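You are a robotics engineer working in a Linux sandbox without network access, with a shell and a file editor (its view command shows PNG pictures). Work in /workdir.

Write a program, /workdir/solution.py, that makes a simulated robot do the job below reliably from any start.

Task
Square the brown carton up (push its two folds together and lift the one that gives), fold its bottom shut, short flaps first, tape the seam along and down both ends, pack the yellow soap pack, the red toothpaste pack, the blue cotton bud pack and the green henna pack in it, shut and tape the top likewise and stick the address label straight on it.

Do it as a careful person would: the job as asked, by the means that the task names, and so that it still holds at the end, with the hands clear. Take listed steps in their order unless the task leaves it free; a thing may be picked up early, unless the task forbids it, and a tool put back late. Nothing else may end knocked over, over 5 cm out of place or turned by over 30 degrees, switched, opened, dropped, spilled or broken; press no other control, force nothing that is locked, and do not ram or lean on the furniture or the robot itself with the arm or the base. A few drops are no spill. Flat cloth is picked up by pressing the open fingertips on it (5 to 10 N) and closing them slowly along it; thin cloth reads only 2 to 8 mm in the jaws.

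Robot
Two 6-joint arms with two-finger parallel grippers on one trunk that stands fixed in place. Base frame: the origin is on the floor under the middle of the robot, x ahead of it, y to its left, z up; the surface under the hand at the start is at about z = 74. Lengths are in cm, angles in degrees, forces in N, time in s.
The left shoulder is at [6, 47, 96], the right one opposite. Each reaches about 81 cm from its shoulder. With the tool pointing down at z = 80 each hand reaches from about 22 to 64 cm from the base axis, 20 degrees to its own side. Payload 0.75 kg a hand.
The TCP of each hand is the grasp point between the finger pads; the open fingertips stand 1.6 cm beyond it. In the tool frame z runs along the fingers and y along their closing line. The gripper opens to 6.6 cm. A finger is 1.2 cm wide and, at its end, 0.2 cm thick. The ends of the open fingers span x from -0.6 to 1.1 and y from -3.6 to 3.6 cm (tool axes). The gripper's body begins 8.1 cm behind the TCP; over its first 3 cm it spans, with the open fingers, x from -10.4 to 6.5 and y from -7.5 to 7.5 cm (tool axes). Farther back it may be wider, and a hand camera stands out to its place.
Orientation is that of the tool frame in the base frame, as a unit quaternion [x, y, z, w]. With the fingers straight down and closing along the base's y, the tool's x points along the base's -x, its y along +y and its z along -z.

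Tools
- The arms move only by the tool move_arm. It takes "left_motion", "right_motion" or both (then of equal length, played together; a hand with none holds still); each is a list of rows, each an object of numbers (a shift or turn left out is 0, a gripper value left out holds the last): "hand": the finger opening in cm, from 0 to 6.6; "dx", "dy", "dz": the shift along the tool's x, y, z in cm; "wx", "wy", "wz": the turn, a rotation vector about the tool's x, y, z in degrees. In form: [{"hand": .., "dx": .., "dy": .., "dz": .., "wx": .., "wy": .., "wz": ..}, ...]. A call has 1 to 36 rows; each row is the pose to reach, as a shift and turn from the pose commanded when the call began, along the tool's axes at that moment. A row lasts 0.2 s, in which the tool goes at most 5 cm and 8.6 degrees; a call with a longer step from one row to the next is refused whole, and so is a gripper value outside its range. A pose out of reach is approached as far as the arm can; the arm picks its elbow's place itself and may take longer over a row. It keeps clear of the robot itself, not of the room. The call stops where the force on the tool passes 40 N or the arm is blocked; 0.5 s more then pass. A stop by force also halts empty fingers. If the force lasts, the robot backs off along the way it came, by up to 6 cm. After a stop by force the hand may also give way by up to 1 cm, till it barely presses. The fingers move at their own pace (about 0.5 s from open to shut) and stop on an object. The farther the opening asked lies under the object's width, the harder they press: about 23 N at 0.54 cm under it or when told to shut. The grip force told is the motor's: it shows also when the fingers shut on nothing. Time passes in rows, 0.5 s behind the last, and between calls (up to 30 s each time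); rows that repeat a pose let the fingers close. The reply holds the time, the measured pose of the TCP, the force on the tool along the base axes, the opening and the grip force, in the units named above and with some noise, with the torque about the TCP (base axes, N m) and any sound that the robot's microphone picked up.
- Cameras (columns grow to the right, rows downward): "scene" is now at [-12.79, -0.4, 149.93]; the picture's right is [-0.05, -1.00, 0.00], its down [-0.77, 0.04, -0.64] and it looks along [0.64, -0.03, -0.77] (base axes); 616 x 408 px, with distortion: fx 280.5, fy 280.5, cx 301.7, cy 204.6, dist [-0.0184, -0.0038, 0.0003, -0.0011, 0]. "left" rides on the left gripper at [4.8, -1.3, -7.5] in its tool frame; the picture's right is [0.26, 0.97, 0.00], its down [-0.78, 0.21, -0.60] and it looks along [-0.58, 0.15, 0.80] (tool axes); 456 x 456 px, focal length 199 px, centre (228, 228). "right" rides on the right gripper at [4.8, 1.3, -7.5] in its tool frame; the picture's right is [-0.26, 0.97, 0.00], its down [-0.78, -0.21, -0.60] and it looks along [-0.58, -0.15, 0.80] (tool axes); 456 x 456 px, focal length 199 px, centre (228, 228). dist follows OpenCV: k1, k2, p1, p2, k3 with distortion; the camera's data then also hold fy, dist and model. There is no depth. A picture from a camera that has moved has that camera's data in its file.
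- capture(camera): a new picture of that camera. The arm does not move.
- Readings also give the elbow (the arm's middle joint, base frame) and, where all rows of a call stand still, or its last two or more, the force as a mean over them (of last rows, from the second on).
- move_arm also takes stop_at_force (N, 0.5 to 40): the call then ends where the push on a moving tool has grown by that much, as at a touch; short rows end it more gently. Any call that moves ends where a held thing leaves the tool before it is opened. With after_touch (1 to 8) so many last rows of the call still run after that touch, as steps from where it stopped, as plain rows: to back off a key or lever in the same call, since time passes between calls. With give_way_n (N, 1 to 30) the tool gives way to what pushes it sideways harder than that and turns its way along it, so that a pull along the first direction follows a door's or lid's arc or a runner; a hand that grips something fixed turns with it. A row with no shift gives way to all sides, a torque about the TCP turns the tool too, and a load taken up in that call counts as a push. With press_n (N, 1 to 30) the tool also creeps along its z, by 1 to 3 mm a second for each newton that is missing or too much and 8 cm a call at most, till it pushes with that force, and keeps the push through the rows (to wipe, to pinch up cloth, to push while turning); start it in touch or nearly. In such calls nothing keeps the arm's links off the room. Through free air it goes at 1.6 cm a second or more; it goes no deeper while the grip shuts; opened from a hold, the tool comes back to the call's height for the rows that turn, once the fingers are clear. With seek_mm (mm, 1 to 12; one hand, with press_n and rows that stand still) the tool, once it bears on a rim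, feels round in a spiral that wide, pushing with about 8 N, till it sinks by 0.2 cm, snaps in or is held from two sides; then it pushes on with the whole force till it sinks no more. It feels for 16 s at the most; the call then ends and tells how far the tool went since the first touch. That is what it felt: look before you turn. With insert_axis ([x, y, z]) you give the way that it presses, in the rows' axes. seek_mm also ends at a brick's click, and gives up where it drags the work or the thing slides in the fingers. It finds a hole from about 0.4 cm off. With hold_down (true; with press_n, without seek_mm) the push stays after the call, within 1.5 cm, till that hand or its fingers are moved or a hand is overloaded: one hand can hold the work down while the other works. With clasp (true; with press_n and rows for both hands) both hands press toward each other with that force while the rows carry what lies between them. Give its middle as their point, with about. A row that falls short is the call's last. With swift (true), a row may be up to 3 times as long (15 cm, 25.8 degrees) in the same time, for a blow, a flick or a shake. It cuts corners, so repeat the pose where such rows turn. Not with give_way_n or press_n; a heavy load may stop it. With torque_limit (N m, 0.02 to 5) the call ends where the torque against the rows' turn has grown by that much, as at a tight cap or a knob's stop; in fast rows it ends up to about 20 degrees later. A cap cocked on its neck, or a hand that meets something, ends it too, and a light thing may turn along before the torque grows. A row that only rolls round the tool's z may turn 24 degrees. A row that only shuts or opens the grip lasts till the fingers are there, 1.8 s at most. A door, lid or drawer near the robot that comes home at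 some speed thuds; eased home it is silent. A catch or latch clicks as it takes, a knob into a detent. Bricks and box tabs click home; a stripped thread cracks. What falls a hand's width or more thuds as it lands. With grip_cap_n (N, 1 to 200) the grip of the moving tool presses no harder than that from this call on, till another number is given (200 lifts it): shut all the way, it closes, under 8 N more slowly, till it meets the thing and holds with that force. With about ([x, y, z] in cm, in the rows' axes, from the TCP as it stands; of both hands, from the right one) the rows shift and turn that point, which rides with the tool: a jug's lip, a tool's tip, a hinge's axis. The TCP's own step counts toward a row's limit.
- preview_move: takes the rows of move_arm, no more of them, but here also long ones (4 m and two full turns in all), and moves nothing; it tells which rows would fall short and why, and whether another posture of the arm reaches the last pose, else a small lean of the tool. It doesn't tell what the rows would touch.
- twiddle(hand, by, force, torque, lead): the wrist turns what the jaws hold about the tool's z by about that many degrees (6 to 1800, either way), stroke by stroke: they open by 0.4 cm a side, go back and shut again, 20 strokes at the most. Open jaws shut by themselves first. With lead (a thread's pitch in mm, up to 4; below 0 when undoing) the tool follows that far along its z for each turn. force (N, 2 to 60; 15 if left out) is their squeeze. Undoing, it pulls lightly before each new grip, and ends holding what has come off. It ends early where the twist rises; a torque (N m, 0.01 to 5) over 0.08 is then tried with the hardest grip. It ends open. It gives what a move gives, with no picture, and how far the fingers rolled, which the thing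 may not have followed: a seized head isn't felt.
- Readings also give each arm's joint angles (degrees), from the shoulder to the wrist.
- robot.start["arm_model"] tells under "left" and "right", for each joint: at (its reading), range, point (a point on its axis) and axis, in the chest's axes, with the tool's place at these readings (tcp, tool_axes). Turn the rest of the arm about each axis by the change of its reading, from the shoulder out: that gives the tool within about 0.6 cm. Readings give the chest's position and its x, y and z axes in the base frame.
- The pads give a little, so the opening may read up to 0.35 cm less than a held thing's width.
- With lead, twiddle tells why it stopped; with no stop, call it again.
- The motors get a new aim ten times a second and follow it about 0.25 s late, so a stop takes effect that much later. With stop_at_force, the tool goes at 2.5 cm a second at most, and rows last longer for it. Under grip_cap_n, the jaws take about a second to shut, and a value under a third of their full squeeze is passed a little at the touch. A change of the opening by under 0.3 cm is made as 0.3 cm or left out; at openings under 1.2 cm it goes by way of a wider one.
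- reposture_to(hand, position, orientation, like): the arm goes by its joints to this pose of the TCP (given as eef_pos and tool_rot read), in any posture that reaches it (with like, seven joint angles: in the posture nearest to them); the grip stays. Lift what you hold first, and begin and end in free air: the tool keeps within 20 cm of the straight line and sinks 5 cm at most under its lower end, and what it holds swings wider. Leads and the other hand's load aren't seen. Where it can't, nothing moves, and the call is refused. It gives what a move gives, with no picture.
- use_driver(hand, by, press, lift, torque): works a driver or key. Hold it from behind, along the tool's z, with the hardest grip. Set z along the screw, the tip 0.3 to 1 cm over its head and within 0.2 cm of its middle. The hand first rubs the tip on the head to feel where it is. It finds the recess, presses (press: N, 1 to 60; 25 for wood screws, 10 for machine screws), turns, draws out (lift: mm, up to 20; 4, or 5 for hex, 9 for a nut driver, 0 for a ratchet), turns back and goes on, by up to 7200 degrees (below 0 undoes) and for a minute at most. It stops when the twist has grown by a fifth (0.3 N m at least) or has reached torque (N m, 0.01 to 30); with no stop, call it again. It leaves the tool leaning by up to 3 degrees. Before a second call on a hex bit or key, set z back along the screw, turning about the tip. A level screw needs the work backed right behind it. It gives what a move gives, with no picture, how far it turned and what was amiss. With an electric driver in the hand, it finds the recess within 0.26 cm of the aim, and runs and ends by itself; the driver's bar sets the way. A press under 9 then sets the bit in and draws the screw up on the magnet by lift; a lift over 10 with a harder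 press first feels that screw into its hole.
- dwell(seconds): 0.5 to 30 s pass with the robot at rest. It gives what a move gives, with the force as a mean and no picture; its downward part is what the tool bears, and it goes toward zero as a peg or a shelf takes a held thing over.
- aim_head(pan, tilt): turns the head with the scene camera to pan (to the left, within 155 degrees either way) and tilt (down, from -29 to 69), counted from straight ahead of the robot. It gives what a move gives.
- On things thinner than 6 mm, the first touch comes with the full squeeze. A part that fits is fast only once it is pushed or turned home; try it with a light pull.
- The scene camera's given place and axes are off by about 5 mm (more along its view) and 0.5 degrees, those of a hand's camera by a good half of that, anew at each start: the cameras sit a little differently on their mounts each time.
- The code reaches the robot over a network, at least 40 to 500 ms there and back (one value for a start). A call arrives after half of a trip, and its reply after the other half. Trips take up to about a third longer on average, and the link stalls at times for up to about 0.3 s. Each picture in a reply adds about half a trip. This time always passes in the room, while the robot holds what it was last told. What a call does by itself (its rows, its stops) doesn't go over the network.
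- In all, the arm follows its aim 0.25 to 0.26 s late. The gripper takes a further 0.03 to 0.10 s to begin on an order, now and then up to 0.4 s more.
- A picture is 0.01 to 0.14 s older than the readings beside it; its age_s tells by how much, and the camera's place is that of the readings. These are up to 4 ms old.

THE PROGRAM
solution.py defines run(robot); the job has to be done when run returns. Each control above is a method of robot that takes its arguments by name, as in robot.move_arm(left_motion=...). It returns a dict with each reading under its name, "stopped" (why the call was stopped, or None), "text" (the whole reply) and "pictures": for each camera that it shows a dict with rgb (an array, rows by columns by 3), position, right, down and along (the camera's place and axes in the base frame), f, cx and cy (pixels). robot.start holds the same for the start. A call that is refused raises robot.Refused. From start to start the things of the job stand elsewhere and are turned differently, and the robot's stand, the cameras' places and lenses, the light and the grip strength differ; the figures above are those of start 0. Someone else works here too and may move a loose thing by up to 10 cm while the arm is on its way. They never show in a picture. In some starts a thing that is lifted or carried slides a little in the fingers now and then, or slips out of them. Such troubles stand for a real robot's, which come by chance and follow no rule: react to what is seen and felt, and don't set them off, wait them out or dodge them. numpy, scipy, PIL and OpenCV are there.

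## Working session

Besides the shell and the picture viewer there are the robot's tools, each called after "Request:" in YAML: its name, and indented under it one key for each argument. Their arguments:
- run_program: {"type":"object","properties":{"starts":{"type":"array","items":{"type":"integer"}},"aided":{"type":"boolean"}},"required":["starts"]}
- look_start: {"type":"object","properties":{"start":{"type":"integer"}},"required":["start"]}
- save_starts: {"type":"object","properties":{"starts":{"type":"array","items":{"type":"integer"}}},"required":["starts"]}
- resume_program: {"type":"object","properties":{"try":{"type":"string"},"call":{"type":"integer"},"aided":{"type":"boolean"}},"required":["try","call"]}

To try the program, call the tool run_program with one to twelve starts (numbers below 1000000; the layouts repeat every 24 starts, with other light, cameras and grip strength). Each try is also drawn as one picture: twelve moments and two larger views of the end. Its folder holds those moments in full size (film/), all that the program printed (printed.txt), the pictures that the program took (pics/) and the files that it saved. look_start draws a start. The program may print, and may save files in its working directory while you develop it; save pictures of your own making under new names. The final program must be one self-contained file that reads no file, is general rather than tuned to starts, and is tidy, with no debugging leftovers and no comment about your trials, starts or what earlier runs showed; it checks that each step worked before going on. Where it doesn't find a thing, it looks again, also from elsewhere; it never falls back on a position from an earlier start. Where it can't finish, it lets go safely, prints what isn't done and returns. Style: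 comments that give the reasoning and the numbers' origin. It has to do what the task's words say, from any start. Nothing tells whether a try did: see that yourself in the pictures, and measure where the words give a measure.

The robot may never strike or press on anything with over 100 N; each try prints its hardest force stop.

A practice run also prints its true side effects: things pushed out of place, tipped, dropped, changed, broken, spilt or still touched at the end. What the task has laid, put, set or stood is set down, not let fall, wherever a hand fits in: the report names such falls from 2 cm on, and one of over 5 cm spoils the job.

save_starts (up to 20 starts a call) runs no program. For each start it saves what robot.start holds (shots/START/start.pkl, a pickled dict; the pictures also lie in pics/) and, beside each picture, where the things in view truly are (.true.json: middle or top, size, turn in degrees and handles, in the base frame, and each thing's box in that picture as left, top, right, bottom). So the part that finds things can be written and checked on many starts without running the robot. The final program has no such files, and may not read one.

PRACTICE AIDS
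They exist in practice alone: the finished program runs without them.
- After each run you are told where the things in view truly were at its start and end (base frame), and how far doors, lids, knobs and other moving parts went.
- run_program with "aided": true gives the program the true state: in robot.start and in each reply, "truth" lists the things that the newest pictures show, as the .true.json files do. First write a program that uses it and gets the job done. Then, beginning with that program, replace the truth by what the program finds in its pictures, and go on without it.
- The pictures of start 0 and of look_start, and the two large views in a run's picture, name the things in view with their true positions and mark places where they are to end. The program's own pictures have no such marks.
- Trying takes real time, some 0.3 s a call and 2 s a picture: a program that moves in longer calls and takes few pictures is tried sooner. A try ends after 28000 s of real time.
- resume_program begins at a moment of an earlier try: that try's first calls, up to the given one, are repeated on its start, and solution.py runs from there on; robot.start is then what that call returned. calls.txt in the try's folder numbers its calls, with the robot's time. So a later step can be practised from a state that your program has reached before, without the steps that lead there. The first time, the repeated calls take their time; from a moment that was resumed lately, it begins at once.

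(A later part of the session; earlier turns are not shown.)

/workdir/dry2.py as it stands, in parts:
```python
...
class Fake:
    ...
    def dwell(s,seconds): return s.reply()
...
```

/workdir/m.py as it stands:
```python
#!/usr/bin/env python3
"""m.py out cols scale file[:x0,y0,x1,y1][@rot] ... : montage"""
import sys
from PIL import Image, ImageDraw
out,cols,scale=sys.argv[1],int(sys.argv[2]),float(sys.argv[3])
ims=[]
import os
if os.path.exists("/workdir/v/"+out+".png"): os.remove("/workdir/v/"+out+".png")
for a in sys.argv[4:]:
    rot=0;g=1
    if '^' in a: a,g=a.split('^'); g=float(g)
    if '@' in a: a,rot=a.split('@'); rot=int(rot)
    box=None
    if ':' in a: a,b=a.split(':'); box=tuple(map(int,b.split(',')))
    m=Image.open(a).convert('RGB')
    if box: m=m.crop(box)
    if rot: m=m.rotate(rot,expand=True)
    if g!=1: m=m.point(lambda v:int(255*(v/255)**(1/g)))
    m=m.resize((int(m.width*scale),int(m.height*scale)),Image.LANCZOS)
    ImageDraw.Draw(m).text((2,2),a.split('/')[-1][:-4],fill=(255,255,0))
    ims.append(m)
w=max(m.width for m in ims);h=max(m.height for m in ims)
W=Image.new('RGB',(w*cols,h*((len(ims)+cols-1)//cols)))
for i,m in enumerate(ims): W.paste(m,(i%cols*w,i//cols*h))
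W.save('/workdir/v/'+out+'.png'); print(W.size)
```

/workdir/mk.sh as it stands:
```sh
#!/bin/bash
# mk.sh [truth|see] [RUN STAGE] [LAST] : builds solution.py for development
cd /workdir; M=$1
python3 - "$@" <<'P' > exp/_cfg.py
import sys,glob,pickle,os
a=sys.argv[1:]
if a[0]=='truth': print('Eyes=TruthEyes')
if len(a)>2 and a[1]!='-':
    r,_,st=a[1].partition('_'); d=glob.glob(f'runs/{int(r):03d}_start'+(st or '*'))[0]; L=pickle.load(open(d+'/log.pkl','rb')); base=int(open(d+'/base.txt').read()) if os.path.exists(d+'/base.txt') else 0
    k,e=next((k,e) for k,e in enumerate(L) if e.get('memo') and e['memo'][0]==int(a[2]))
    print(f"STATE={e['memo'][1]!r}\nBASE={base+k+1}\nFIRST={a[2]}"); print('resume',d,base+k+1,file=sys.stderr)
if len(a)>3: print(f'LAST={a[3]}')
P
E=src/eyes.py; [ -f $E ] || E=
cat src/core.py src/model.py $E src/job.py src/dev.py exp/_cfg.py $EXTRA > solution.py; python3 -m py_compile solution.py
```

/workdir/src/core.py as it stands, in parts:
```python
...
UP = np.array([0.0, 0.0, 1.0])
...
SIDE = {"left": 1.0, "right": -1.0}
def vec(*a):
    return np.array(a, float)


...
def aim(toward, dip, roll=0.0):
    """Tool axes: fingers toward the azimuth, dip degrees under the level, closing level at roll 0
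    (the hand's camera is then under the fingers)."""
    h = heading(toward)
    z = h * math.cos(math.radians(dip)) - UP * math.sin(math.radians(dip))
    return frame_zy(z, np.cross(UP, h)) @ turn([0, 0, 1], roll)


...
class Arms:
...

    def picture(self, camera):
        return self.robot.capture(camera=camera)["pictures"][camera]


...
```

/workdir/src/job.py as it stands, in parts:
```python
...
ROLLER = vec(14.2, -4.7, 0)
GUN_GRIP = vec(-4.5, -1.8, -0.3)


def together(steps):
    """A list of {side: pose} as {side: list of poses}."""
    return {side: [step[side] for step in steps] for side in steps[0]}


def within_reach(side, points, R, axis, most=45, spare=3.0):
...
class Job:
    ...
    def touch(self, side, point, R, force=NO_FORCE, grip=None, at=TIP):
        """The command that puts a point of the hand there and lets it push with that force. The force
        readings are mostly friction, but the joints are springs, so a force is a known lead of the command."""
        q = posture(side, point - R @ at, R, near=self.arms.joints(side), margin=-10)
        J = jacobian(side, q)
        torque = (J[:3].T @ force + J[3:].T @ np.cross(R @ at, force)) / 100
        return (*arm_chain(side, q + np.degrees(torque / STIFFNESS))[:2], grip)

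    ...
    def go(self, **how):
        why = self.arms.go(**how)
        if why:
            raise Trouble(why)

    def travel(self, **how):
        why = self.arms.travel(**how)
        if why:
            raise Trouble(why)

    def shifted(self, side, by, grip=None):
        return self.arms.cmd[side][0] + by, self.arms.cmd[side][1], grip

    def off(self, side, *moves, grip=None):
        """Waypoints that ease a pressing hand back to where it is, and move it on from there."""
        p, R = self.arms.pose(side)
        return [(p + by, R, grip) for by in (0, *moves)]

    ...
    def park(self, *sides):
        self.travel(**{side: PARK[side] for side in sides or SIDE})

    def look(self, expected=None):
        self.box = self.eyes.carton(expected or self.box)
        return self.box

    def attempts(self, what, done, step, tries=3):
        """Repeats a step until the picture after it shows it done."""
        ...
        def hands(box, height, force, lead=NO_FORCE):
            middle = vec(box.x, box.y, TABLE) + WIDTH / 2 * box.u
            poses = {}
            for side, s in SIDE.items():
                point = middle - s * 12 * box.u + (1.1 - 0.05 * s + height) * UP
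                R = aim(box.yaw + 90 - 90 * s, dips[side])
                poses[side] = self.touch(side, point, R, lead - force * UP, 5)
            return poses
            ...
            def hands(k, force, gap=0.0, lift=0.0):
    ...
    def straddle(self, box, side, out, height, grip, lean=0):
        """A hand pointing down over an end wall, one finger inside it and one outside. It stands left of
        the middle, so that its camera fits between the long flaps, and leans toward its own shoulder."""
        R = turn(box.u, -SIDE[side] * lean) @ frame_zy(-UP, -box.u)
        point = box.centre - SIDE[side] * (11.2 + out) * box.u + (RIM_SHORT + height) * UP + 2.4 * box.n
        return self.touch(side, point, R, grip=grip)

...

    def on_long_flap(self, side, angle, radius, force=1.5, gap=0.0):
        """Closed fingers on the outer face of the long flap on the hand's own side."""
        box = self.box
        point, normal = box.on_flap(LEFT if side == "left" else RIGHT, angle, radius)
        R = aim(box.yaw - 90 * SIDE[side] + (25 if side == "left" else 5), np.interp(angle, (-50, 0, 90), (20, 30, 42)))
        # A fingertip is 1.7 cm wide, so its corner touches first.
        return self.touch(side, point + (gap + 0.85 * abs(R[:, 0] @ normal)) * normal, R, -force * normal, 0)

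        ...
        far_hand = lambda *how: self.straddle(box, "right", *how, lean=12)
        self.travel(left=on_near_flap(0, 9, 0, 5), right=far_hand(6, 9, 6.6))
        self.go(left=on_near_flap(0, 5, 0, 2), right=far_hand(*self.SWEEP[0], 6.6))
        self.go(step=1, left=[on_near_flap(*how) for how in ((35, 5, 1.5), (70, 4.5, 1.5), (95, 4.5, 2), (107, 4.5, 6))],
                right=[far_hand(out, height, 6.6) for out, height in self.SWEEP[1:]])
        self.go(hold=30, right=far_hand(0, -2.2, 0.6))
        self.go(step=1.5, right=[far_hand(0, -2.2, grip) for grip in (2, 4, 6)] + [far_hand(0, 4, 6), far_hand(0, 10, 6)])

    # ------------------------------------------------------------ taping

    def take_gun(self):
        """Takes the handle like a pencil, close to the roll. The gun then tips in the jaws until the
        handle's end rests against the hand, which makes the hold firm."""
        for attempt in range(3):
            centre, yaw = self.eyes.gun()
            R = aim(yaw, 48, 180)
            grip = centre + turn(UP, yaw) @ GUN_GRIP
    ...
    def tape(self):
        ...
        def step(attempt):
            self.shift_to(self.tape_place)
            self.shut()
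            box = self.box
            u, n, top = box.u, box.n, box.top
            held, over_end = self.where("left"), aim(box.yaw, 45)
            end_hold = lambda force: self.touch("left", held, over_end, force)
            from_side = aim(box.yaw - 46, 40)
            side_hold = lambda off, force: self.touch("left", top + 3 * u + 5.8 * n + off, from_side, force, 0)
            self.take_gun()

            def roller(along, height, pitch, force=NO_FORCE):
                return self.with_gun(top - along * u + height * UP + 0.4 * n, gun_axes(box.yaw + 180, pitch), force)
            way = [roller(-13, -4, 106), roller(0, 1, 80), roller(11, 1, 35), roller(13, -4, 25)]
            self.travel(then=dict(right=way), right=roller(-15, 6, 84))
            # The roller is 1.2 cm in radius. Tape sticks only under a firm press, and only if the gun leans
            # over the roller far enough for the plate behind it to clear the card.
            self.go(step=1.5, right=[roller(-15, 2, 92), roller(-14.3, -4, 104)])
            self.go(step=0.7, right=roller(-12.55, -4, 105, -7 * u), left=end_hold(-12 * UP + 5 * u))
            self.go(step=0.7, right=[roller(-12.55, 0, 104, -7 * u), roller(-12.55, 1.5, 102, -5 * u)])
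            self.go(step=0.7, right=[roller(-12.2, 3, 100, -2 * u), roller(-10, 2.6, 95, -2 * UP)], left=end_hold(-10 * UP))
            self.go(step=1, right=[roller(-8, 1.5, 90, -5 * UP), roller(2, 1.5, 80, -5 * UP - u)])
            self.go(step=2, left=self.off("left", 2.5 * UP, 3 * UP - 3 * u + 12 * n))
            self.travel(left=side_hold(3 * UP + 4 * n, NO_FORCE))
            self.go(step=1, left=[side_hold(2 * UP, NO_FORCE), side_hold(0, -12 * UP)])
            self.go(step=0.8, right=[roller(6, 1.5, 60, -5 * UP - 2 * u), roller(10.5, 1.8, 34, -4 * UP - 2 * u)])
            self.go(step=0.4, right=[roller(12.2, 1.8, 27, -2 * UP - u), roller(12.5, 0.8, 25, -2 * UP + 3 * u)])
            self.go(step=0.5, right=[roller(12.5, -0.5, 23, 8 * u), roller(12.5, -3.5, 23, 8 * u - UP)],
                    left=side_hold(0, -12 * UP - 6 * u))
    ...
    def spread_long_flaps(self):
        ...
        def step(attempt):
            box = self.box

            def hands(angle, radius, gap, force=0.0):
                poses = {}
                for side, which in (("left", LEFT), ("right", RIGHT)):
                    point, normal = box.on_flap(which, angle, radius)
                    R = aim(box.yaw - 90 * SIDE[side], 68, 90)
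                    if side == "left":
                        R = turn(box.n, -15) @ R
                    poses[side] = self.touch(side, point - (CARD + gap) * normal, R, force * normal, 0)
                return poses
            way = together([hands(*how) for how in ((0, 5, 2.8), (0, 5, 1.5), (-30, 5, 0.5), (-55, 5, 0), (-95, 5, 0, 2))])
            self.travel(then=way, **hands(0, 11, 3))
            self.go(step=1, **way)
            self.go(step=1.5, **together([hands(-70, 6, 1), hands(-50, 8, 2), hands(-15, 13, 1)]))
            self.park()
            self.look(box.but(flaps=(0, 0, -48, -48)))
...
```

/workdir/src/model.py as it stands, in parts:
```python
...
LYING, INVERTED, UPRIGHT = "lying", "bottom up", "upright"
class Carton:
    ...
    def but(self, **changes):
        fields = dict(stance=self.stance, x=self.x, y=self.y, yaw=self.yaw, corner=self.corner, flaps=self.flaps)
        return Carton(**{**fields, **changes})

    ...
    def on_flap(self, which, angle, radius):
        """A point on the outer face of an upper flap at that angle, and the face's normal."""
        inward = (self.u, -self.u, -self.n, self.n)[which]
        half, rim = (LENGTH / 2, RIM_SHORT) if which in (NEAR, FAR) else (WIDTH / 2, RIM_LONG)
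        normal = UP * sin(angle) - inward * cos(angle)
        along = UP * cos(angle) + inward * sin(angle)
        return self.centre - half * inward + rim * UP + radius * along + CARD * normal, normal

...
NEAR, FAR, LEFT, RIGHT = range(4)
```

```bash
cd /workdir && cat src/dev.py exp/x1.py lg.py dry2.py
```

```text
# ======== development only
import pickle, sys
np.set_printoptions(precision=1, suppress=True, linewidth=200)
FULL={"soap":"yellow soap pack","toothpaste":"red toothpaste pack","cotton buds":"blue cotton bud pack","henna":"green henna pack"}
def fmt(b): return f"{b.stance[:3]} {b.x:.1f},{b.y:.1f} y{b.yaw:.0f} c{b.corner:.0f} f{'/'.join(f'{a:.0f}' for a in b.flaps)}"
def true_carton(truth,expected):
    T={t['name'][13:]:t for t in truth if t['name'].startswith('brown carton')}
    th=next(((180-T[n]['now'] if n[0]=='b' else T[n]['now']) for n in ('left wall','right wall','back wall') if n in T),None)
    seen=th is not None
    if not seen: th=expected.corner if expected.stance==LYING else 90
    w=vec(cos(th),0,sin(th)); U=vec(1,0,0); V=vec(0,1,0); P=[];Q=[]
    for n,t in T.items():
        k=n.split()
        if k[-1:]!=['flap']: continue
        m={'left':-11*U,'right':11*U,'front':-7.5*w,'back':7.5*w}[k[0]]; e=(4.8 if k[0] in('front','back') else 4.42)*(1 if k[1]=='top' else -1)
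        out={'left':vec(-sin(th),0,cos(th)),'right':vec(sin(th),0,-cos(th)),'front':vec(0,0,-1),'back':vec(0,0,1)}[k[0]]
        ax=np.cross(V*np.sign(e),-out); p=m+e*V+0.175*out
        P+=[p+5*ax,p-5*ax]; Q+=[vec(*t['pivot'])+5*vec(*t['axis']),vec(*t['pivot'])-5*vec(*t['axis'])]
    if '' in T and 'inside' in T:
        c=vec(*T['']['centre']); d=vec(*T['inside']['top'])-c; h=heading(T['']['yaw'])
        if len(P)>=4:
            M=Rot.align_vectors(np.array(Q)-np.mean(Q,0),np.array(P)-np.mean(P,0))[0].as_matrix(); h=h*np.sign(h@M[:,0])
        elif np.cross(h,d)[2]*0+(np.cross(UP,h)@d if d[2]<6 else -np.cross(UP,h)@d)*(1 if d[2]>0 else -1)<0: h=-h
        m=-7.5*w-vec(0,0,.175); P+=[m,m+vec(0,-4.2,7.65)]; Q+=[c,c+d]
        if len(P)<6: P+=[m+8*U,m-8*U]; Q+=[c+8*h,c-8*h]
    if len(P)<4: return None
    P=np.array(P);Q=np.array(Q); R=Rot.align_vectors(Q-Q.mean(0),P-P.mean(0))[0].as_matrix(); c=Q.mean(0)-R@P.mean(0)
    u,v,n=R.T
    if abs(v[2])<0.5:
        m=c-7.5*R@w; b=Carton(LYING,m[0],m[1],azimuth(u),th); b.tilt=math.degrees(math.acos(min(1,n[2]))); b.unseen='' if seen else 'c'; return b
    s=1 if wrap(azimuth(u)-expected.yaw)**2<90**2 else -1
    end='top' if v[2]>0 else 'bottom'; L=np.cross(UP,s*u)@n>0
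    order=(('left','right') if s>0 else ('right','left'))+(('back','front') if L else ('front','back'))
    fl=[T[f'{o} {end} flap']['now'] if f'{o} {end} flap' in T else e for o,e in zip(order,expected.flaps)]
    a=R@w; k=(azimuth(a)-azimuth(s*u))%180
    b=Carton(UPRIGHT if v[2]>0 else INVERTED,c[0],c[1],expected.yaw+wrap(azimuth(s*u)-expected.yaw),k,fl); b.tilt=math.degrees(math.acos(min(1,abs(v[2])))); b.z=c[2]
    b.unseen=('' if seen else 'c')+''.join(str(i) for i,o in enumerate(order) if f'{o} {end} flap' not in T)
    return b
def true_gun(g,R):
    c=vec(*g['centre']); h=vec(*g['handles'][0])
    G=Rot.align_vectors([unit(c-h),-R[:,1]],[unit([9.4,1.7,0]),[0,1,0]],weights=[100,1])[0].as_matrix()
    return c+G@ROLLER,G
def ang(r): return ' '.join(f"{''.join(w[0] for w in t['name'].split()[2:])}{t['now']:.0f}" for t in sorted(r.get('truth',[]),key=lambda t:t['name']) if 'now' in t and (abs(t['now'])>1) and t['name'].split()[2:] not in (['back','wall'],['right','wall']))
def rel(job,side):
    b=true_carton(job.arms.last['truth'],job.box); d=job.where(side)-b.centre
    return vec(d@b.u,d@b.n,d[2]-4.8),job.arms.pose(side)[0]-job.arms.cmd[side][0]
class TruthEyes:
    def __init__(s,arms): s.arms=arms; s.robot=arms.robot
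    def T(s,cam='scene'): return {t['name']:t for t in s.robot.capture(camera=cam)['truth']}
    def survey(s):
        s.arms.last=s.robot.aim_head(pan=0,tilt=48); b=s.T()['beige parts board']
        return b['centre'][0]-(21.5 if abs(b['yaw'])>45 else 12), b['centre'][1]-(6.6 if abs(b['yaw'])>45 else 13.2)
    def flat_carton(s): return s.carton(Carton(LYING,40,0,-90,2))
    def carton(s,expected):
        b=true_carton(s.T().values(),expected)
        if b is None: print('   unseen'); return expected
        print('  ',fmt(b),f't{b.tilt:.0f}' if b.tilt>2 else '','?'+b.unseen if b.unseen else ''); return b
    def gun(s): g=s.T()['red tape gun']; return vec(*g['centre']),g['yaw']
    def gun_close(s,c,yaw):
        g=s.T('right').get('red tape gun'); return (vec(*g['centre']),g['yaw']) if g else (c,yaw)
    def held_gun(s):
        s.T('right'); g=s.T().get('red tape gun')
        if not g: print('   gun unseen'); return vec(12.5,3.5,14.2),aim(0,38,180).T
        p,R=s.arms.pose('right'); r,G=true_gun(g,R); H=R.T@G
        print('   gun',R.T@(r-p),f'{math.degrees(math.acos(H[2,0])):.0f}'); return R.T@(r-p),H
    def pack(s,name): t=s.T()[FULL[name]]; return vec(*t['centre']),wrap(t['yaw']+30,180)-30
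    def pack_close(s,name,c,yaw):
        t=s.T('left').get(FULL[name]); return (vec(*t['centre']),yaw+wrap(t['yaw']-yaw,180)) if t else (c,yaw)
    def label(s): t=s.T()['address label']; return vec(*t['centre']),t['yaw']+90
class Log:
    def __init__(s,robot): s.r=robot; s.start=robot.start; s.Refused=robot.Refused; s.log=[]; s.job=None; s.memo=None
    def __getattr__(s,n):
        f=getattr(s.r,n)
        def g(**k):
            before=dict(s.job.arms.cmd) if s.job else None
            r=f(**k)
            e={a:b for a,b in r.items() if a not in('pictures','text')}
            fr=sys._getframe(1); st=[]
            while fr: st.append((fr.f_code.co_name,fr.f_lineno)); fr=fr.f_back
            e.update(bias=dict(s.job.arms.bias) if s.job else None,call=n,args=k,cmd0=before,memo=s.memo,stack=st[:9]); s.memo=None
            if n=='capture':
                e['pic']=dict(r['pictures'][k['camera']]); e['cmd0']=before
                if not FAKE: e['pic']['rgb']=cv2.imencode('.png',e['pic']['rgb'])[1].tobytes()
                fr=sys._getframe(1)
                while fr:
                    if 'expected' in fr.f_locals and fr.f_locals['expected'] is not None: b=fr.f_locals['expected']; e['expected']=(b.stance,b.x,b.y,b.yaw,b.corner,b.flaps); break
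                    fr=fr.f_back
            if r.get('heard') and VERB: print('   heard',str(r['heard'])[:20],BASE+len(s.log)+1)
            s.log.append(e)
            return r
        return g
FAKE=False; VERB=False; BASE=0; FIRST=0; LAST=99; STATE=None
def enc(v):
    if isinstance(v,Carton): return ('C',v.stance,float(v.x),float(v.y),float(v.yaw),float(v.corner),tuple(map(float,v.flaps)))
    if isinstance(v,np.ndarray): return ('A',v.tolist())
    if isinstance(v,dict): return ('D',{k:enc(x) for k,x in v.items()})
    if isinstance(v,(tuple,list)): return ('T',[enc(x) for x in v])
    return ('V',v.item() if isinstance(v,np.generic) else v)
def dec(v):
    return Carton(*v[1:]) if v[0]=='C' else np.array(v[1]) if v[0]=='A' else {k:dec(x) for k,x in v[1].items()} if v[0]=='D' else tuple(dec(x) for x in v[1]) if v[0]=='T' else v[1]
def run(robot):
    L=Log(robot); job=Job(L); L.job=job
    if STATE:
        S=dec(STATE); job.arms.cmd=S.pop('cmd'); job.arms.sent=dict(job.arms.cmd); job.arms.__dict__.update(S.pop('arms',{})); job.eyes.__dict__.update(S.pop('eyes')); job.__dict__.update(S); open('base.txt','w').write(str(BASE))
    try:
        for i,(name,f) in enumerate(job.steps()):
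            if i<FIRST: continue
            if i>FIRST or i==0:
                if i:
                    S={k:v for k,v in job.__dict__.items() if k not in('robot','arms','eyes')}; S['cmd']=job.arms.cmd; S['arms']={k:getattr(job.arms,k) for k in('sent','bias','drag')}
                    S['eyes']={k:v for k,v in job.eyes.__dict__.items() if k in getattr(job.eyes,'KEEP',())}
                    L.memo=(i,enc(S)); job.arms.last=L.dwell(seconds=0.5)
            if i>LAST: break
            print(f"#{i} {name[:22]} @{BASE+len(L.log)} t={job.arms.last.get('t',0):.0f}")
            f()
    except Trouble as t: print('FAILED',str(t)[:200])
    except Exception as t:
        import traceback; print(''.join(traceback.format_tb(t.__traceback__)[-2:]),repr(t)[:300])
    finally:
        if not FAKE: pickle.dump(L.log,open('log.pkl','wb'))
def f(s,side):
    def both(a,r,k=1,gap=0):
        F=k*(6+1.2*min(a,0.28*a+19.4))/r
        return {x:s.on_long_flap(x,a,r,F,gap) for x in SIDE}
    def show(t): print(t,*rel(s,'left'),*rel(s,'right'),ang(s.arms.last),fmt(true_carton(s.arms.last['truth'],s.box))[:22])
    s.go(step=1,left=s.on_long_flap('left',0,6,0,1))
    s.arms.picture('left'); s.arms.picture('scene')
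    for a in (0,15,30,50,70,90):
        s.go(step=1,**both(a,6 if a<60 else 5.7)); show(a)
    for T in (0,15,30,60,120):
        while T>0: s.robot.dwell(seconds=min(T,30)); T-=30
        s.go(step=1,**together([both(75,5.7,0.3),both(55,5.7,0,1.5)])); show(s.arms.last['t'])
        s.go(step=1,**together([both(75,5.7,0.7),both(90,5.7,1)]))
    raise SystemError
Job.fold_long_flap=f
#!/usr/bin/env python3
"""lg.py RUN from to : list calls"""
import sys,pickle,glob,os,numpy as np
from scipy.spatial.transform import Rotation as Rot
np.set_printoptions(precision=1,suppress=True,linewidth=220)
def load(r):
    r,_,st=str(r).partition('_'); d=glob.glob(f'/workdir/runs/{int(r):03d}_start'+(st or '*'))[0]; L=pickle.load(open(d+'/log.pkl','rb')); base=int(open(d+'/base.txt').read()) if os.path.exists(d+'/base.txt') else 0
    src=open(d+'/solution.py').read().split('\n'); off=next(i for i,l in enumerate(src) if '- the job' in l)-2
    return d,L,base,off
def ang(r): return ' '.join(f"{''.join(w[0] for w in t['name'].split()[2:])}{t['now']:.0f}" for t in sorted(r.get('truth',[]),key=lambda t:t['name']) if 'now' in t and (abs(t['now'])>3) and t['name'].split()[2:] not in (['back','wall'],['right','wall']))
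if __name__=='__main__':
    d,L,base,off=load(sys.argv[1]); a,b=int(sys.argv[2]),int(sys.argv[3]); sides=sys.argv[4] if len(sys.argv)>4 else ''
    for k,e in enumerate(L):
        n=base+k+1
        if not a<=n<=b: continue
        nm,l=next(((n_,l) for n_,l in e['stack'] if n_ not in('g','play','go','travel','repost','park','settle','T','picture','shot')),('?',0))
        o=f"{n} {nm[:8]}:{l-off} "+(e['args']['camera'] if e['call']=='capture' else '' if e['call']=='move_arm' else e['call'][:6])
        if e.get('stopped'): o+=' STOP '+e['stopped'][15:60]
        if e.get('heard'): o+=' '+str(e['heard'])[:12]
        nxt=L[k+1]['cmd0'] if k+1<len(L) else None
        for s in('left','right'):
            if s+'_eef_pos' in e and (s+'_motion' in e['args'] or s[0] in sides):
                p=np.array(e[s+'_eef_pos']); R=Rot.from_quat(e[s+'_tool_rot']).as_matrix(); o+=f" {s[0]}{p+R@[.25,0,1.6]}"+(f"e{p-nxt[s][0]}" if nxt else '')+f"o{e[s+'_opening']:.1f}"
        T={t['name']:t for t in e.get('truth',[])}; c=T.get('brown carton')
        if c: o+=f" C{c['centre']}y{c['yaw']:.0f}t{c.get('tilt')}"
        if 'a' in sides: o+=' '+ang(e)
        for key in sys.argv[5:]:
            for nme,t in T.items():
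                if key in nme: o+=f" {key}{t['centre']}y{t.get('yaw')}t{t.get('tilt')}"
        print(o)
#!/usr/bin/env python3
"""dry2.py START [first last] : whole job on a kinematic stand-in; reports reach, joint margins, near misses"""
import sys,pickle,glob,json,numpy as np,math,linecache
from scipy.spatial.transform import Rotation as Rot
from dry import hand_points
G={}; exec(compile(open('/workdir/solution.py').read(),'solution.py','exec'),G); G['FAKE']=True
globals().update({k:G[k] for k in 'vec Carton LYING INVERTED UPRIGHT turn UP aim ROLLER arm_postures JOINT_LO JOINT_HI angle_between FULL PACKS wrap heading'.split()})
S=int(sys.argv[1]); T={}
for f in glob.glob(f'/workdir/shots/{S}/pics/*.true.json'):
    d=json.load(open(f)); d=d if isinstance(d,list) else d.get('things',d)
    for t in d: T[t['name']]=t
lab=T['address label']; gy=lab['yaw']+90
GUN=(vec(*lab['centre'])+turn(UP,gy)@vec(-3.2,13.8,-4.6),gy)
OFF,H=vec(12.5,3.5,14.2),aim(0,38,180).T
GP=np.array([(3.6+5.3*G['cos'](a),1+5.3*G['sin'](a),z) for a in range(0,360,20) for z in (-2.9,2.9)]+[(x,y,z) for x in (-15,-11,-7) for y in (-2.9,-.7) for z in (-1.5,1.5)]+[(x,y,z) for x in (4,7,10,13) for y in (-4.6,-3,-0.7) for z in (-2.9,2.9)])
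class DryEyes:
    def __init__(s,arms): s.arms=arms
    def survey(s):
        b=T.get('beige parts board',dict(centre=[48.8,25.8],yaw=90)); e=b['centre'][0]-(21.5 if abs(b['yaw'])>45 else 12)
        F.boxes['leaflet']=(vec(e+49,3,88),(3,20,15),turn([0,1,0],17)); return e,b['centre'][1]-(6.6 if abs(b['yaw'])>45 else 13.2)
    def flat_carton(s):
        t=T.get('brown carton',dict(centre=[45,4],yaw=-90)); return s.carton(Carton(LYING,*t['centre'][:2],t['yaw'],2))
    def carton(s,b): F.box=b; return b
    def gun(s): return GUN
    def gun_close(s,c,y): return c,y
    def held_gun(s): F.carry=OFF+(GP-ROLLER)@H.T; return OFF,H
    def pack(s,n): t=T[FULL[n]]; F.width=PACKS[n][1]; F.boxes.pop(n[:4],0); return vec(*t['centre']),wrap(t['yaw']+30,180)-30
    def pack_close(s,n,c,y): return c,y
    def label(s): return vec(*lab['centre']),gy
    def __getattr__(s,n):
        if n=='KEEP' or n.startswith('__'): raise AttributeError
        return lambda *a,**k: True
class Fake:
    class Refused(Exception): pass
    def __init__(s):
        s.start=pickle.load(open(f'/workdir/shots/{S}/start.pkl','rb')); s.t=0; s.box=None; s.carry=None; s.width=0
        s.cmd={k:(vec(*s.start[k+'_eef_pos']),Rot.from_quat(s.start[k+'_tool_rot']).as_matrix()) for k in('left','right')}
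        s.q={k:np.delete(np.array(s.start[k+'_joint angles']),2) for k in s.cmd}; s.g={k:6.6 for k in s.cmd}
        I=np.eye(3); R=turn(UP,gy)
        s.boxes=dict(table=(vec(0,0,64),(200,200,10),I),platform=(vec(0,0,73),(17,60,10),I),roll=(GUN[0]+R@vec(3.6,1,0),(5,5,2.9),R),handle=(GUN[0]+R@vec(-9,-1.8,0),(6.5,1.2,1.5),R),feeder=(vec(*lab['centre'])+R@vec(3,0,-4),(5.5,5,4),R))
        for n,f in FULL.items(): t=T[f]; s.boxes[n[:4]]=(vec(*t['centre']),np.array(t['size'])/2,turn(UP,t['yaw']))
    def reply(s):
        r=dict(stopped=None,t=s.t)
        for k,(p,R) in s.cmd.items():
            r[k+'_eef_pos']=list(p); r[k+'_tool_rot']=list(Rot.from_matrix(R).as_quat()); r[k+'_joint angles']=list(np.insert(s.q[k],2,0)); r[k+'_opening']=max(s.g[k],s.width if k=='left' else 0)
        r['heard']='rip snap'
        return r
    def dwell(s,seconds): return s.reply()
    def aim_head(s,**k): return s.reply()
    def reposture_to(s,hand,position,orientation,like):
        q=np.delete(np.array(like),2); print(f'      repost {hand} dq={np.round(q-s.q[hand])} {s.at()[0]}')
        s.cmd[hand]=(np.array(position),Rot.from_quat(orientation).as_matrix()); s.q[hand]=q; s.t+=3; return s.reply()
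    def at(s):
        fr=sys._getframe(2); st=[]
        while fr: st.append((fr.f_code.co_name,fr.f_lineno)); fr=fr.f_back
        free=any(n=='travel' for n,_ in st); n,l=next((n,l) for n,l in st if n not in('g','play','go','travel','repost','park','settle','move_arm','reposture_to'))
        return f"{n}:{l-OFFSET}{'T' if free else ''}",free
    def move_arm(s,**kw):
        out=[]; clouds={}; where,free=s.at()
        n=max(len(v) for k,v in kw.items() if k.endswith('_motion')); s.t+=0.2*n+1
        boxes=dict(s.boxes); pan=s.box.panels() if s.box else []
        for k in s.cmd:
            rows=kw.get(k+'_motion'); p0,R0=s.cmd[k]
            HP=lambda: np.r_[hand_points(s.g[k]),s.carry if k=='right' and s.carry is not None else np.zeros((0,3))]
            if not rows: clouds[k]=[p0+HP()@R0.T]*n; continue
            spare=99; marg=999; pitch=999; jump=0; low={}; clouds[k]=[]; pp,RR=p0,R0
            for r in rows:
                p=p0+R0@np.array([r.get(a,0) for a in('dx','dy','dz')]); R=R0@Rot.from_rotvec([r.get(a,0) for a in('wx','wy','wz')],degrees=True).as_matrix()
                if np.linalg.norm(p-pp)>5 or angle_between(R,RR)>8.6: out.append('STEP TOO LONG')
                pp,RR=p,R; s.g[k]=r.get('hand',s.g[k])
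                if k=='right' and s.g[k]>4: s.carry=None
                both,sp=arm_postures(k,p,R); q=min(both,key=lambda q:np.abs(q-s.q[k]).sum())
                spare=min(spare,sp); m=np.minimum(q-JOINT_LO,JOINT_HI-q)
                if m.min()<marg: marg=m.min(); mj=m.argmin()+1
                pitch=min(pitch,abs(q[4])); jump=max(jump,np.abs(q-s.q[k]).max()); s.q[k]=q
                P=p+HP()@R.T; clouds[k].append(P); Q=P if free else P[16:]
                for nm,(c,h,M) in boxes.items():
                    if nm in('roll','handle') and s.carry is not None: continue
                    d=np.abs((Q-c)@M)-h; d=np.where((d<0).all(1),d.max(1),np.linalg.norm(np.maximum(d,0),axis=1)).min(); low[nm]=min(low.get(nm,99),d)
                if free:
                    for o,a,b,t in pan:
                        X=Q-o; e=X-np.clip(X@a/(a@a),0,1)[:,None]*a-np.clip(X@b/(b@b),0,1)[:,None]*b; low['CARTON']=min(low.get('CARTON',99),np.linalg.norm(e,axis=1).min())
            s.cmd[k]=(p,R)
            lim=2.5 if free else 0.8
            fl=[f'sp{spare:.1f}']*int(spare<2)+[f'm{marg:.0f}(j{mj})']*int(marg<7)+[f'pit{pitch:.0f}']*int(pitch<10)+[f'jmp{jump:.0f}']*int(jump>20)+[f'{a}={b:.1f}' for a,b in low.items() if b<lim]
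            if fl: out.append(k[0]+' '+' '.join(fl))
        hh=min(np.linalg.norm(a[::2,None]-b[None,::2],axis=2).min() for a,b in zip(*clouds.values()))
        if hh<4: out.append(f'HANDS {hh:.1f}')
        if out: print(f"   {where} "+' | '.join(out))
        return s.reply()
OFFSET=next(i for i,l in enumerate(open('/workdir/solution.py')) if '- the job' in l)-2
F=Fake(); G['Eyes']=DryEyes; G['STATE']=None; G['FIRST']=0; G['LAST']=99; G['run'](F); print('time',F.t)
```

```bash
cd /workdir && cat runs/055_start2/printed.txt; ls runs | tail -5; cat runs/053_start2/printed.txt; cat lay.py | head -30
```

```text
#4 shutting and taping th @71 t=158
0 [-0.   8.6  5.2] [ 0.5  0.2 -0.8] [-0.5 -7.6  5.7] [-0.1  0.  -0.3] fbf1 lbf110 lw87 rbf110 bot 39.0,-11.8 y-32 c8
15 [-0.1  7.4  5.5] [ 3.2  2.1 -0.3] [-0.5 -6.5  5.6] [ 0.2 -0.4 -0.4] bbf11 fbf14 lbf110 lw87 rbf110 bot 39.6,-11.5 y-32 c8
30 [-0.1  6.1  4.8] [4.5 2.5 0.1] [-0.5 -4.4  4.7] [ 0.2 -0.5 -0.5] bbf29 fbf34 lbf110 lw87 rbf110 bot 39.3,-12.0 y-33 c8
50 [-0.1  4.7  3.7] [4.1 2.  0.7] [-0.5 -2.7  3.6] [ 0.3 -0.3 -0.1] bbf54 fbf56 ftf2 lbf110 lw87 rbf110 bot 39.2,-12.1 y-33 c8
70 [-0.1  3.8  1.8] [3.  1.1 1.2] [-0.5 -1.8  1.7] [ 0.4 -0.1  0.2] bbf84 fbf78 ftf2 lbf110 lw87 rbf110 bot 39.2,-12.1 y-33 c8
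90 [-0.2  2.1  1.3] [ 0.3 -1.1  2.9] [-0.6 -1.1  0.5] [0.5 0.5 1. ] bbf91 fbf91 lbf110 lw87 rbf110 bot 39.3,-12.0 y-33 c8
184.2 [-0.3  4.7  4.2] [ 0.3 -0.1 -0.8] [-0.6 -3.4  4.7] [-0.   0.2 -0.3] bbf48 fbf46 lbf109 lw87 rbf109 bot 39.3,-11.9 y-33 c8
205.1 [-0.4  4.7  4.1] [ 0.3  0.  -0.9] [-0.7 -3.4  4.7] [-0.   0.2 -0.3] bbf54 fbf54 lbf108 lw87 rbf108 bot 39.4,-11.9 y-33 c8
240.9 [-0.3  4.7  4.1] [ 0.4 -0.  -0.9] [-0.7 -3.4  4.7] [-0.   0.2 -0.3] bbf54 btf2 fbf54 lbf106 lw87 rbf106 bot 39.4,-11.8 y-33 c8
307.4 [-0.4  4.8  4.1] [ 0.2 -0.1 -0.9] [-0.7 -3.3  4.7] [-0.1  0.2 -0.3] bbf54 btf1 fbf54 lbf104 lw87 rbf104 bot 39.3,-12.0 y-33 c8
435.3 [-0.4  4.9  4.2] [ 0.3  0.  -0.8] [-0.7 -3.3  4.7] [-0.1  0.2 -0.3] bbf54 btf1 fbf54 lbf104 lw87 rbf104 bot 39.3,-12.0 y-33 c8
  File "solution.py", line 711, in shut
    self.fold_long_flap("right")
    ~~~~~~~~~~~~~~~~~~~^^^^^^^^^
  File "solution.py", line 1103, in f
    raise SystemError
 SystemError()
051_start2
052_start2
053_start2
054_start2
055_start2
#0 finding the carton @0 t=0
   lyi 42.7,1.5 y-90 c2 f0/0/0/0  
#1 squaring the carton up @5 t=7
   lyi 35.6,1.0 y-89 c2 f0/0/0/0  
   lyi 36.0,2.2 y-90 c26 f0/0/0/0  
   lyi 36.0,-9.0 y-92 c91 f0/0/0/0  ?c
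#2 standing it bottom up @46 t=96
   bot 37.9,-5.2 y-87 c82 f0/-0/0/0  ?23
#3 folding the bottom's s @60 t=130
   bot 39.2,-11.1 y-33 c90 f106/113/0/-1  ?c02
#4 shutting and taping th @71 t=158
   bot 38.2,-13.5 y-36 c89 f116/109/0/92  
taping: a long flap is not held down
   bot 38.9,-12.1 y-37 c90 f116/104/0/54  ?c02
FAILED taping did not work
import json,glob,numpy as np
exec(open('src/core.py').read())
def things(S):
    T={}
    for f in glob.glob(f'/workdir/shots/{S}/pics/*.true.json'):
        d=json.load(open(f)); d=d if isinstance(d,list) else d.get('things',d)
        for t in d: T[t['name']]=t
    return T
def corners(t): return np.array([vec(*t['centre'])+turn(UP,t['yaw'])@(vec(a,b,0)*t['size'])/2 for a in(-1,1) for b in(-1,1)])
if __name__=='__main__':
  for S in range(20):
    T=things(S); o=f'{S:2d} '
    c=T.get('brown carton'); o+=f"C{c['centre'][0]:.0f},{c['centre'][1]:.0f},{c['yaw']:.0f} " if c else 'C? '
    b=T.get('beige parts board')
    if b: P=corners(b); o+=f"beige x{P[:,0].min():.0f}..{P[:,0].max():.0f} y>{P[:,1].min():.1f} yaw{b['yaw']:.0f} "
    P=np.vstack([corners(t) for n,t in T.items() if n.endswith('pack')]); o+=f"packs x>{P[:,0].min():.0f} y>{P[:,1].min():.1f} "
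    l=T['address label']; gy=l['yaw']+90; g=vec(*l['centre'])+turn(UP,gy)@vec(-3.2,13.8,0); r=g+turn(UP,gy)@vec(3.6,1,0)
    k=[g+turn(UP,gy)@vec(a,-6.8+13.3,0) for a in(-16,16)]
    o+=f"roll {r[0]:.0f},{r[1]+5.3:.1f} black edge y {k[0][1]:.1f}@{k[0][0]:.0f} {k[1][1]:.1f}@{k[1][0]:.0f}"
    print(o, T.get('black parts board',{}).get('size',''))
```

```bash
cd /workdir && python3 - <<'P'
s=open('src/job.py').read()
a=s.index('    def on_long_flap(self'); b=s.index('    # ------------------------------------------------------------ taping')
new='''    def on_long_flap(self, side, angle, push=1.0, gap=0.0):
        """Closed fingers near the edge of the long flap on the hand's own side, with that share of the
        push that the crease needs."""
        box = self.box
        rest = box.flaps[OWN_FLAP[side]]
        angle = max(angle, rest)
        point, normal = box.on_flap(OWN_FLAP[side], angle, 5.8)
        R = aim(box.yaw - 90 * SIDE[side] + (25 if side == "left" else 5), np.interp(angle, (-50, 0, 90), (20, 30, 42)))
        # A fingertip is 1.7 cm wide, so its corner touches first.
        return self.touch(side, point + (gap + 0.85 * abs(R[:, 0] @ normal)) * normal, R,
                          -push * crease_torque(angle, rest) / 5.8 * normal, 0)

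    def fold_long_flaps(self, *sides):
        """Comes at the flaps from the side, under them if they are spread, and keeps them pressed flat.
        The carton slides more easily than a flap folds, so one alone needs the other hand pressing it down."""
        near = {side: self.on_long_flap(side, -90, 0, 1.2) for side in sides}
        back = lambda out, up: {side: (p + out * SIDE[side] * self.box.n + up * UP, R, 0) for side, (p, R, _) in near.items()}
        first = min(self.box.flaps[OWN_FLAP[side]] for side in sides)
        way = together([{side: self.on_long_flap(side, angle, push) for side in sides}
                        for angle, push in ((first, 1), (-35, 1), (-18, 1), (0, 1), (15, 1), (30, 1), (50, 0.9), (70, 0.7), (90, 0.9))
                        if angle >= first])
        self.travel(then=way, **back(5, 10))
        self.go(**together([back(4, 0), near]))
        self.go(step=1, **way)

    def fold_top_short_flaps(self):
        """The packs leave room to overbend the far flap only. The left hand keeps the near one down
        on the packs, which also keeps the carton still, until a long flap lies over it."""
        box = self.box
        R = aim(box.yaw, 45)

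        def on_near_flap(angle, radius, force, gap=0.0):
            point, normal = box.on_flap(NEAR, angle, radius)
            return self.touch("left", point + 2.7 * box.n + (gap + 0.85 * abs(R[:, 0] @ normal)) * normal, R, -force * normal, 0)
        far_hand = lambda *how: self.straddle(box, "right", *how, lean=12)
        self.travel(left=on_near_flap(0, 9, 0, 5), right=far_hand(6, 9, 6.6))
        self.go(left=on_near_flap(0, 5.5, 0, 2), right=far_hand(*self.SWEEP[0], 6.6))
        self.go(step=1, left=[on_near_flap(*how) for how in ((30, 5.5, 4), (60, 5.5, 4), (90, 5.2, 5), (106, 5, 12))],
                right=[far_hand(out, height, 6.6) for out, height in self.SWEEP[1:]])
        self.go(hold=30, right=far_hand(0, -2.2, 0.6))
        self.go(step=1.5, right=[far_hand(0, -2.2, grip) for grip in (2, 4, 6)] + [far_hand(0, 4, 6), far_hand(0, 10, 6)])

    def shut(self):
        """Folds the long flaps over the short ones. They spring half open again, less so after 15 s flat."""
        def step(attempt):
            box = self.box
            if box.stance == UPRIGHT and min(box.flaps[:2]) < 85:
                self.fold_top_short_flaps()
                self.fold_long_flaps("right")
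                self.go(step=1.5, left=self.off("left", 2.5 * UP - 1.5 * box.u, 5 * UP - 6 * box.u, 14 * UP - 6 * box.u + 3 * box.n))
                self.fold_long_flaps("left")
            else:
                self.fold_long_flaps(*SIDE)
            self.arms.wait(12)
            self.box = box.but(flaps=(90, 90, 0, 0))
            self.go(step=1.5, **together([{side: self.on_long_flap(side, *how) for side in SIDE} for how in ((75, 0.3), (50, 0, 1.5))]))
            self.go(**{side: self.shifted(side, 5 * UP + 7 * s * box.n) for side, s in SIDE.items()})
            self.park()
            self.look(box.but(flaps=(95, 95, 54, 54)))
        self.attempts("folding the long flaps", lambda: min(self.box.flaps[2:]) > 42, step)

    def hold_flaps(self):
        """The left hand presses the flaps shut at the near end, one finger on each."""
        box = self.box
        hand = lambda lift, force, grip: self.touch("left", box.top - 7 * box.u + (0.6 + lift) * UP, aim(box.yaw, 45), -force * UP, grip)
        self.travel(left=hand(9, 0, 6))
        self.go(step=1, left=[hand(4, 0, 6), hand(2, 7, 5.5), hand(0, 14, 5)])

'''
s=s[:a]+new+s[b:]
s=s.replace('''GUN_GRIP = vec(-4.5, -1.8, -0.3)
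''','''GUN_GRIP = vec(-4.5, -1.8, -0.3)
OWN_FLAP = {"left": LEFT, "right": RIGHT}


def crease_torque(angle, rest):
    """N cm that bend a long flap from its rest to that angle: friction, then a spring that yields after 27 degrees."""
    return 6 + 1.2 * min(angle - rest, 0.28 * angle + 19.4)
''')
s=s.replace('''            self.shut()
            box = self.box
''','''            self.shut()
            self.hold_flaps()
            box = self.box
''')
s=s.replace('''end_hold(-12 * UP + 5 * u)''','''end_hold(-14 * UP + 5 * u)''').replace('end_hold(-10 * UP)','end_hold(-13 * UP)')
s=s.replace('''            def hands(angle, radius, gap, force=0.0):
                poses = {}
                for side, which in (("left", LEFT), ("right", RIGHT)):
                    point, normal = box.on_flap(which, angle, radius)''','''            def hands(angle, radius, gap, push=0.0):
                poses = {}
                for side, which in OWN_FLAP.items():
                    point, normal = box.on_flap(which, angle, radius)
                    force = push * crease_torque(-angle, 0) / radius''')
s=s.replace('''((0, 5, 2.8), (0, 5, 1.5), (-30, 5, 0.5), (-55, 5, 0), (-95, 5, 0, 2))''','''((0, 5, 2.8), (0, 5, 1.5, 1), (-30, 5, 0.5, 0.7), (-55, 5, 0, 0.7), (-95, 5, 0, 0.7))''')
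open('src/job.py','w').write(s)
s=open('src/core.py').read()
s=s.replace('''    def picture(self, camera):''','''    def wait(self, seconds):
        self.last = self.robot.dwell(seconds=seconds)

    def picture(self, camera):''')
open('src/core.py','w').write(s)
P
cat > exp/verb.py <<'P'
VERB=True
P
./mk.sh truth && python3 dry2.py 2 | tail -60; EXTRA=exp/verb.py ./mk.sh truth 53 4 5
```

```text
#1 squaring the carton up @2 t=4
   lift_fold:194 l soap=0.6
   lift_fold:198 l table=0.7 soap=-0.0
#2 standing it bottom up @39 t=98
      repost left dq=[  9.  12.   0. -15. -35. -18.] step:274T
      repost left dq=[ -4.  -9.   1.  25.  33. -15.] step:281T
#3 folding the bottom's s @52 t=136
#4 shutting and taping th @60 t=162
   fold_long_flaps:360 HANDS 2.4
   step:392 HANDS 3.4
   jaws:90 r handle=-1.2
   take_gun:423 r handle=-0.4
      repost left dq=[-10.  11. -23. -43. -35.  23.] step:469T
   step:470 HANDS 3.8
      repost left dq=[-11. -15.  13.  41.  30. -35.] step:479T
   put_gun_back:437 r table=-0.0
   jaws:90 r table=-0.0 handle=0.3
   put_gun_back:439 r handle=0.5
#5 turning it over @103 t=296
      repost right dq=[  6.   1.   6. -10. -18. -31.] step:501T
      repost right dq=[  3.   1.   4.  -6. -11. -18.] step:501T
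   step:502 r m4(j6)
   step:503 r m4(j6)
   step:504 r m6(j6)
      repost right dq=[-11.  -6.  -7.  25.  33. -17.] step:508T
#6 packing @118 t=341
      repost left dq=[ 10.   9.  -8. -36. -24.   4.] step:528T
      repost left dq=[  3.   3.  -3. -10.  -7.   1.] step:528T
   step:528T HANDS 3.5
      repost left dq=[-8. -8.  7. 34. 25. -2.] step:531T
      repost left dq=[-2. -3.  2. 10.  7. -1.] step:531T
   pack:560 l sp1.8
   pack:565 l sp1.5
   pack:560 l sp1.9
   pack:565 l sp1.6
#7 shutting and taping th @189 t=507
      repost right dq=[  7.   5.   9. -21. -30.  10.] step:327T
      repost right dq=[ -6.   1. -14.  21.  32. -12.] step:333T
   fold_top_short_flaps:372T r CARTON=2.5
      repost right dq=[ -7. -15.  28. -24. -37.  20.] fold_long_flaps:358T
      repost left dq=[-16.   8.  -9. -21. -37.   1.] fold_long_flaps:358T
   fold_long_flaps:360 HANDS 2.6
   step:392 HANDS 2.8
      repost left dq=[ -9. -14.  12.  32.  30. -24.] step:394T
      repost right dq=[-10.  -2.  -9.  33.  30. -25.] step:394T
   jaws:90 r handle=-1.2
   take_gun:423 r handle=-0.4
      repost left dq=[-11.  11. -26. -25. -32.  -1.] step:469T
      repost left dq=[-11. -16.  11.  36.  27. -30.] step:479T
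      repost left dq=[-3. -5.  3. 11.  8. -9.] step:479T
   put_gun_back:437 r table=-0.0
   jaws:90 r table=-0.0 handle=0.3
   put_gun_back:439 r handle=0.5
#8 moving it for the labe @260 t=730
      repost right dq=[ 12.   2.  10. -34. -29.  28.] step:327T
      repost left dq=[-2. -1.  0. -4.  2.  5.] step:333T
      repost right dq=[ -4.  -8.   2.  31.  30. -18.] step:333T
#9 sticking the label on @273 t=766
      repost right dq=[  -7.   16.   49.   -6. -110.   90.] label:586
time 823.4000000000007resume runs/053_start2 71
```

Request:
resume_program:
  try: "runs/053_start2"
  call: 71
  aided: true

```text
start 2: the program ran to its end; ended at 199 s after 11 calls; force stops 0; side effects: parcel back bottom is still touched; parcel front bottom is still touched; picture: runs/056_start2/film.png
truly, at the start (base frame, cm): brown carton middle [42.7, 1.5, 74.2], turned -90.0 degrees; yellow soap pack middle [35.3, 21.8, 76.4], turned 0.0 degrees; brown carton inside top [38.5, 1.5, 81.8], turned -90.0 degrees; red toothpaste pack middle [37.6, 30.8, 76.4], turned 0.0 degrees; blue cotton bud pack middle [52.8, 30.8, 76.6], turned 0.0 degrees; green henna pack middle [50.3, 21.8, 76.5], turned 0.0 degrees; address label middle [47.3, -48.0, 82.3], turned -90.0 degrees; beige parts board middle [43.8, 25.8, 74.4], turned -90.0 degrees; brown carton back bottom flap middle [34.1, -13.5, 75.1], turned to 0.0 degrees (shut 90.0, open 0.0); brown carton back wall middle [42.7, -13.5, 75.1], turned to 178.0 degrees (shut 90.0, open 0.0); brown carton front bottom flap middle [34.1, 1.5, 74.2], turned to 0.0 degrees (shut 90.0, open 0.0); brown carton left bottom flap middle [34.5, 5.0, 74.8], turned to 0.0 degrees (shut 90.0, open 0.0); brown carton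 left wall middle [42.7, 5.0, 74.8], turned to 2.0 degrees (shut 90.0, open 0.0); brown carton back top flap middle [51.4, -13.5, 75.1], turned to 0.0 degrees (shut 90.0, open 0.0); brown carton front top flap middle [51.4, 1.5, 74.2], turned to 0.0 degrees (shut 90.0, open 0.0); brown carton left top flap middle [51.0, 5.0, 74.8], turned to 0.0 degrees (shut 90.0, open 0.0)
truly, at the end (base frame, cm): brown carton middle [34.8, -18.0, 86.4], turned -32.0 degrees; yellow soap pack middle [35.3, 21.8, 76.4], turned 0.0 degrees; brown carton inside top [38.8, -11.5, 90.6], turned -32.0 degrees; red toothpaste pack middle [37.6, 30.8, 76.4], turned 0.0 degrees; blue cotton bud pack middle [52.8, 30.8, 76.6], turned 0.0 degrees; green henna pack middle [50.3, 21.8, 76.5], turned 0.0 degrees; address label middle [47.3, -48.0, 82.3], turned -90.0 degrees; brown carton left wall middle [29.6, -5.8, 86.4], turned to 87.3 degrees (shut 90.0, open 0.0); brown carton front bottom flap middle [36.8, -14.8, 91.2], turned to 90.7 degrees (shut 90.0, open 0.0); brown carton back bottom flap middle [41.4, -8.5, 91.4], turned to 87.6 degrees (shut 90.0, open 0.0); brown carton left top flap middle [29.6, -5.8, 78.1], turned to 0.0 degrees (shut 90.0, open 0.0); brown carton right bottom flap middle [45.6, -15.5, 89.8], turned to 106.0 degrees (shut 90.0, open 0.0); brown carton front top flap middle [34.8, -17.9, 77.8], turned to 1.4 degrees (shut 90.0, open 0.0); brown carton right top flap middle [48.6, -17.5, 78.2], turned to -0.0 degrees (shut 90.0, open 0.0); label feeder middle [49.9, -48.0, 78.5], turned -90.0 degrees; red tape gun middle [43.7, -34.2, 77.7], turned 0.0 degrees
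truly, parts that move: brown carton back bottom flap turns from 90 (shut) to 0 (open) degrees: 0 at the start, -1.4 to 90.8 on the way, 87.6 at the end; brown carton back wall turns from 90 (shut) to 0 (open) degrees: 178 at the start, 92.7 to 178 on the way, 92.7 at the end; brown carton front bottom flap turns from 90 (shut) to 0 (open) degrees: 0 at the start, -1.4 to 90.8 on the way, 90.7 at the end; brown carton left bottom flap turns from 90 (shut) to 0 (open) degrees: 0 at the start, 0 to 113.3 on the way, 105.8 at the end; brown carton left wall turns from 90 (shut) to 0 (open) degrees: 2 at the start, 2 to 87.3 on the way, 87.3 at the end; brown carton back top flap turns from 90 (shut) to 0 (open) degrees: 0 at the start, 0 to 3.1 on the way, 0.3 at the end; brown carton front top flap turns from 90 (shut) to 0 (open) degrees: 0 at the start, -1.4 to 1.4 on the way, 1.4 at the end; brown carton left top flap turns from 90 (shut) to 0 (open) degrees: 0 at the start, 0 to 0 on the way, 0 at the end
#4 shutting and taping th @71 t=158
   bot 39.2,-11.5 y-31 c87 f95/106/54/53  ?02
  File "solution.py", line 756, in take_gun
    centre, yaw = self.eyes.gun()
                  ~~~~~~~~~~~~~^^
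  File "solution.py", line 1026, in gun
    def gun(s): g=s.T()['red tape gun']; return vec(*g['centre']),g['yaw']
                  ~~~~~^^^^^^^^^^^^^^^^
 KeyError('red tape gun')
```

```bash
cd /workdir && ls runs/056_start2/pics runs/056_start2; python3 m.py t 2 1.4 runs/056_start2/pics/*scene.png
```

```text
runs/056_start2:
base.txt
calls.txt
film
film.png
log.pkl
pics
printed.txt
solution.py

runs/056_start2/pics:
104_scene.json
104_scene.png
107_scene.json
107_scene.png
(1724, 571)
```

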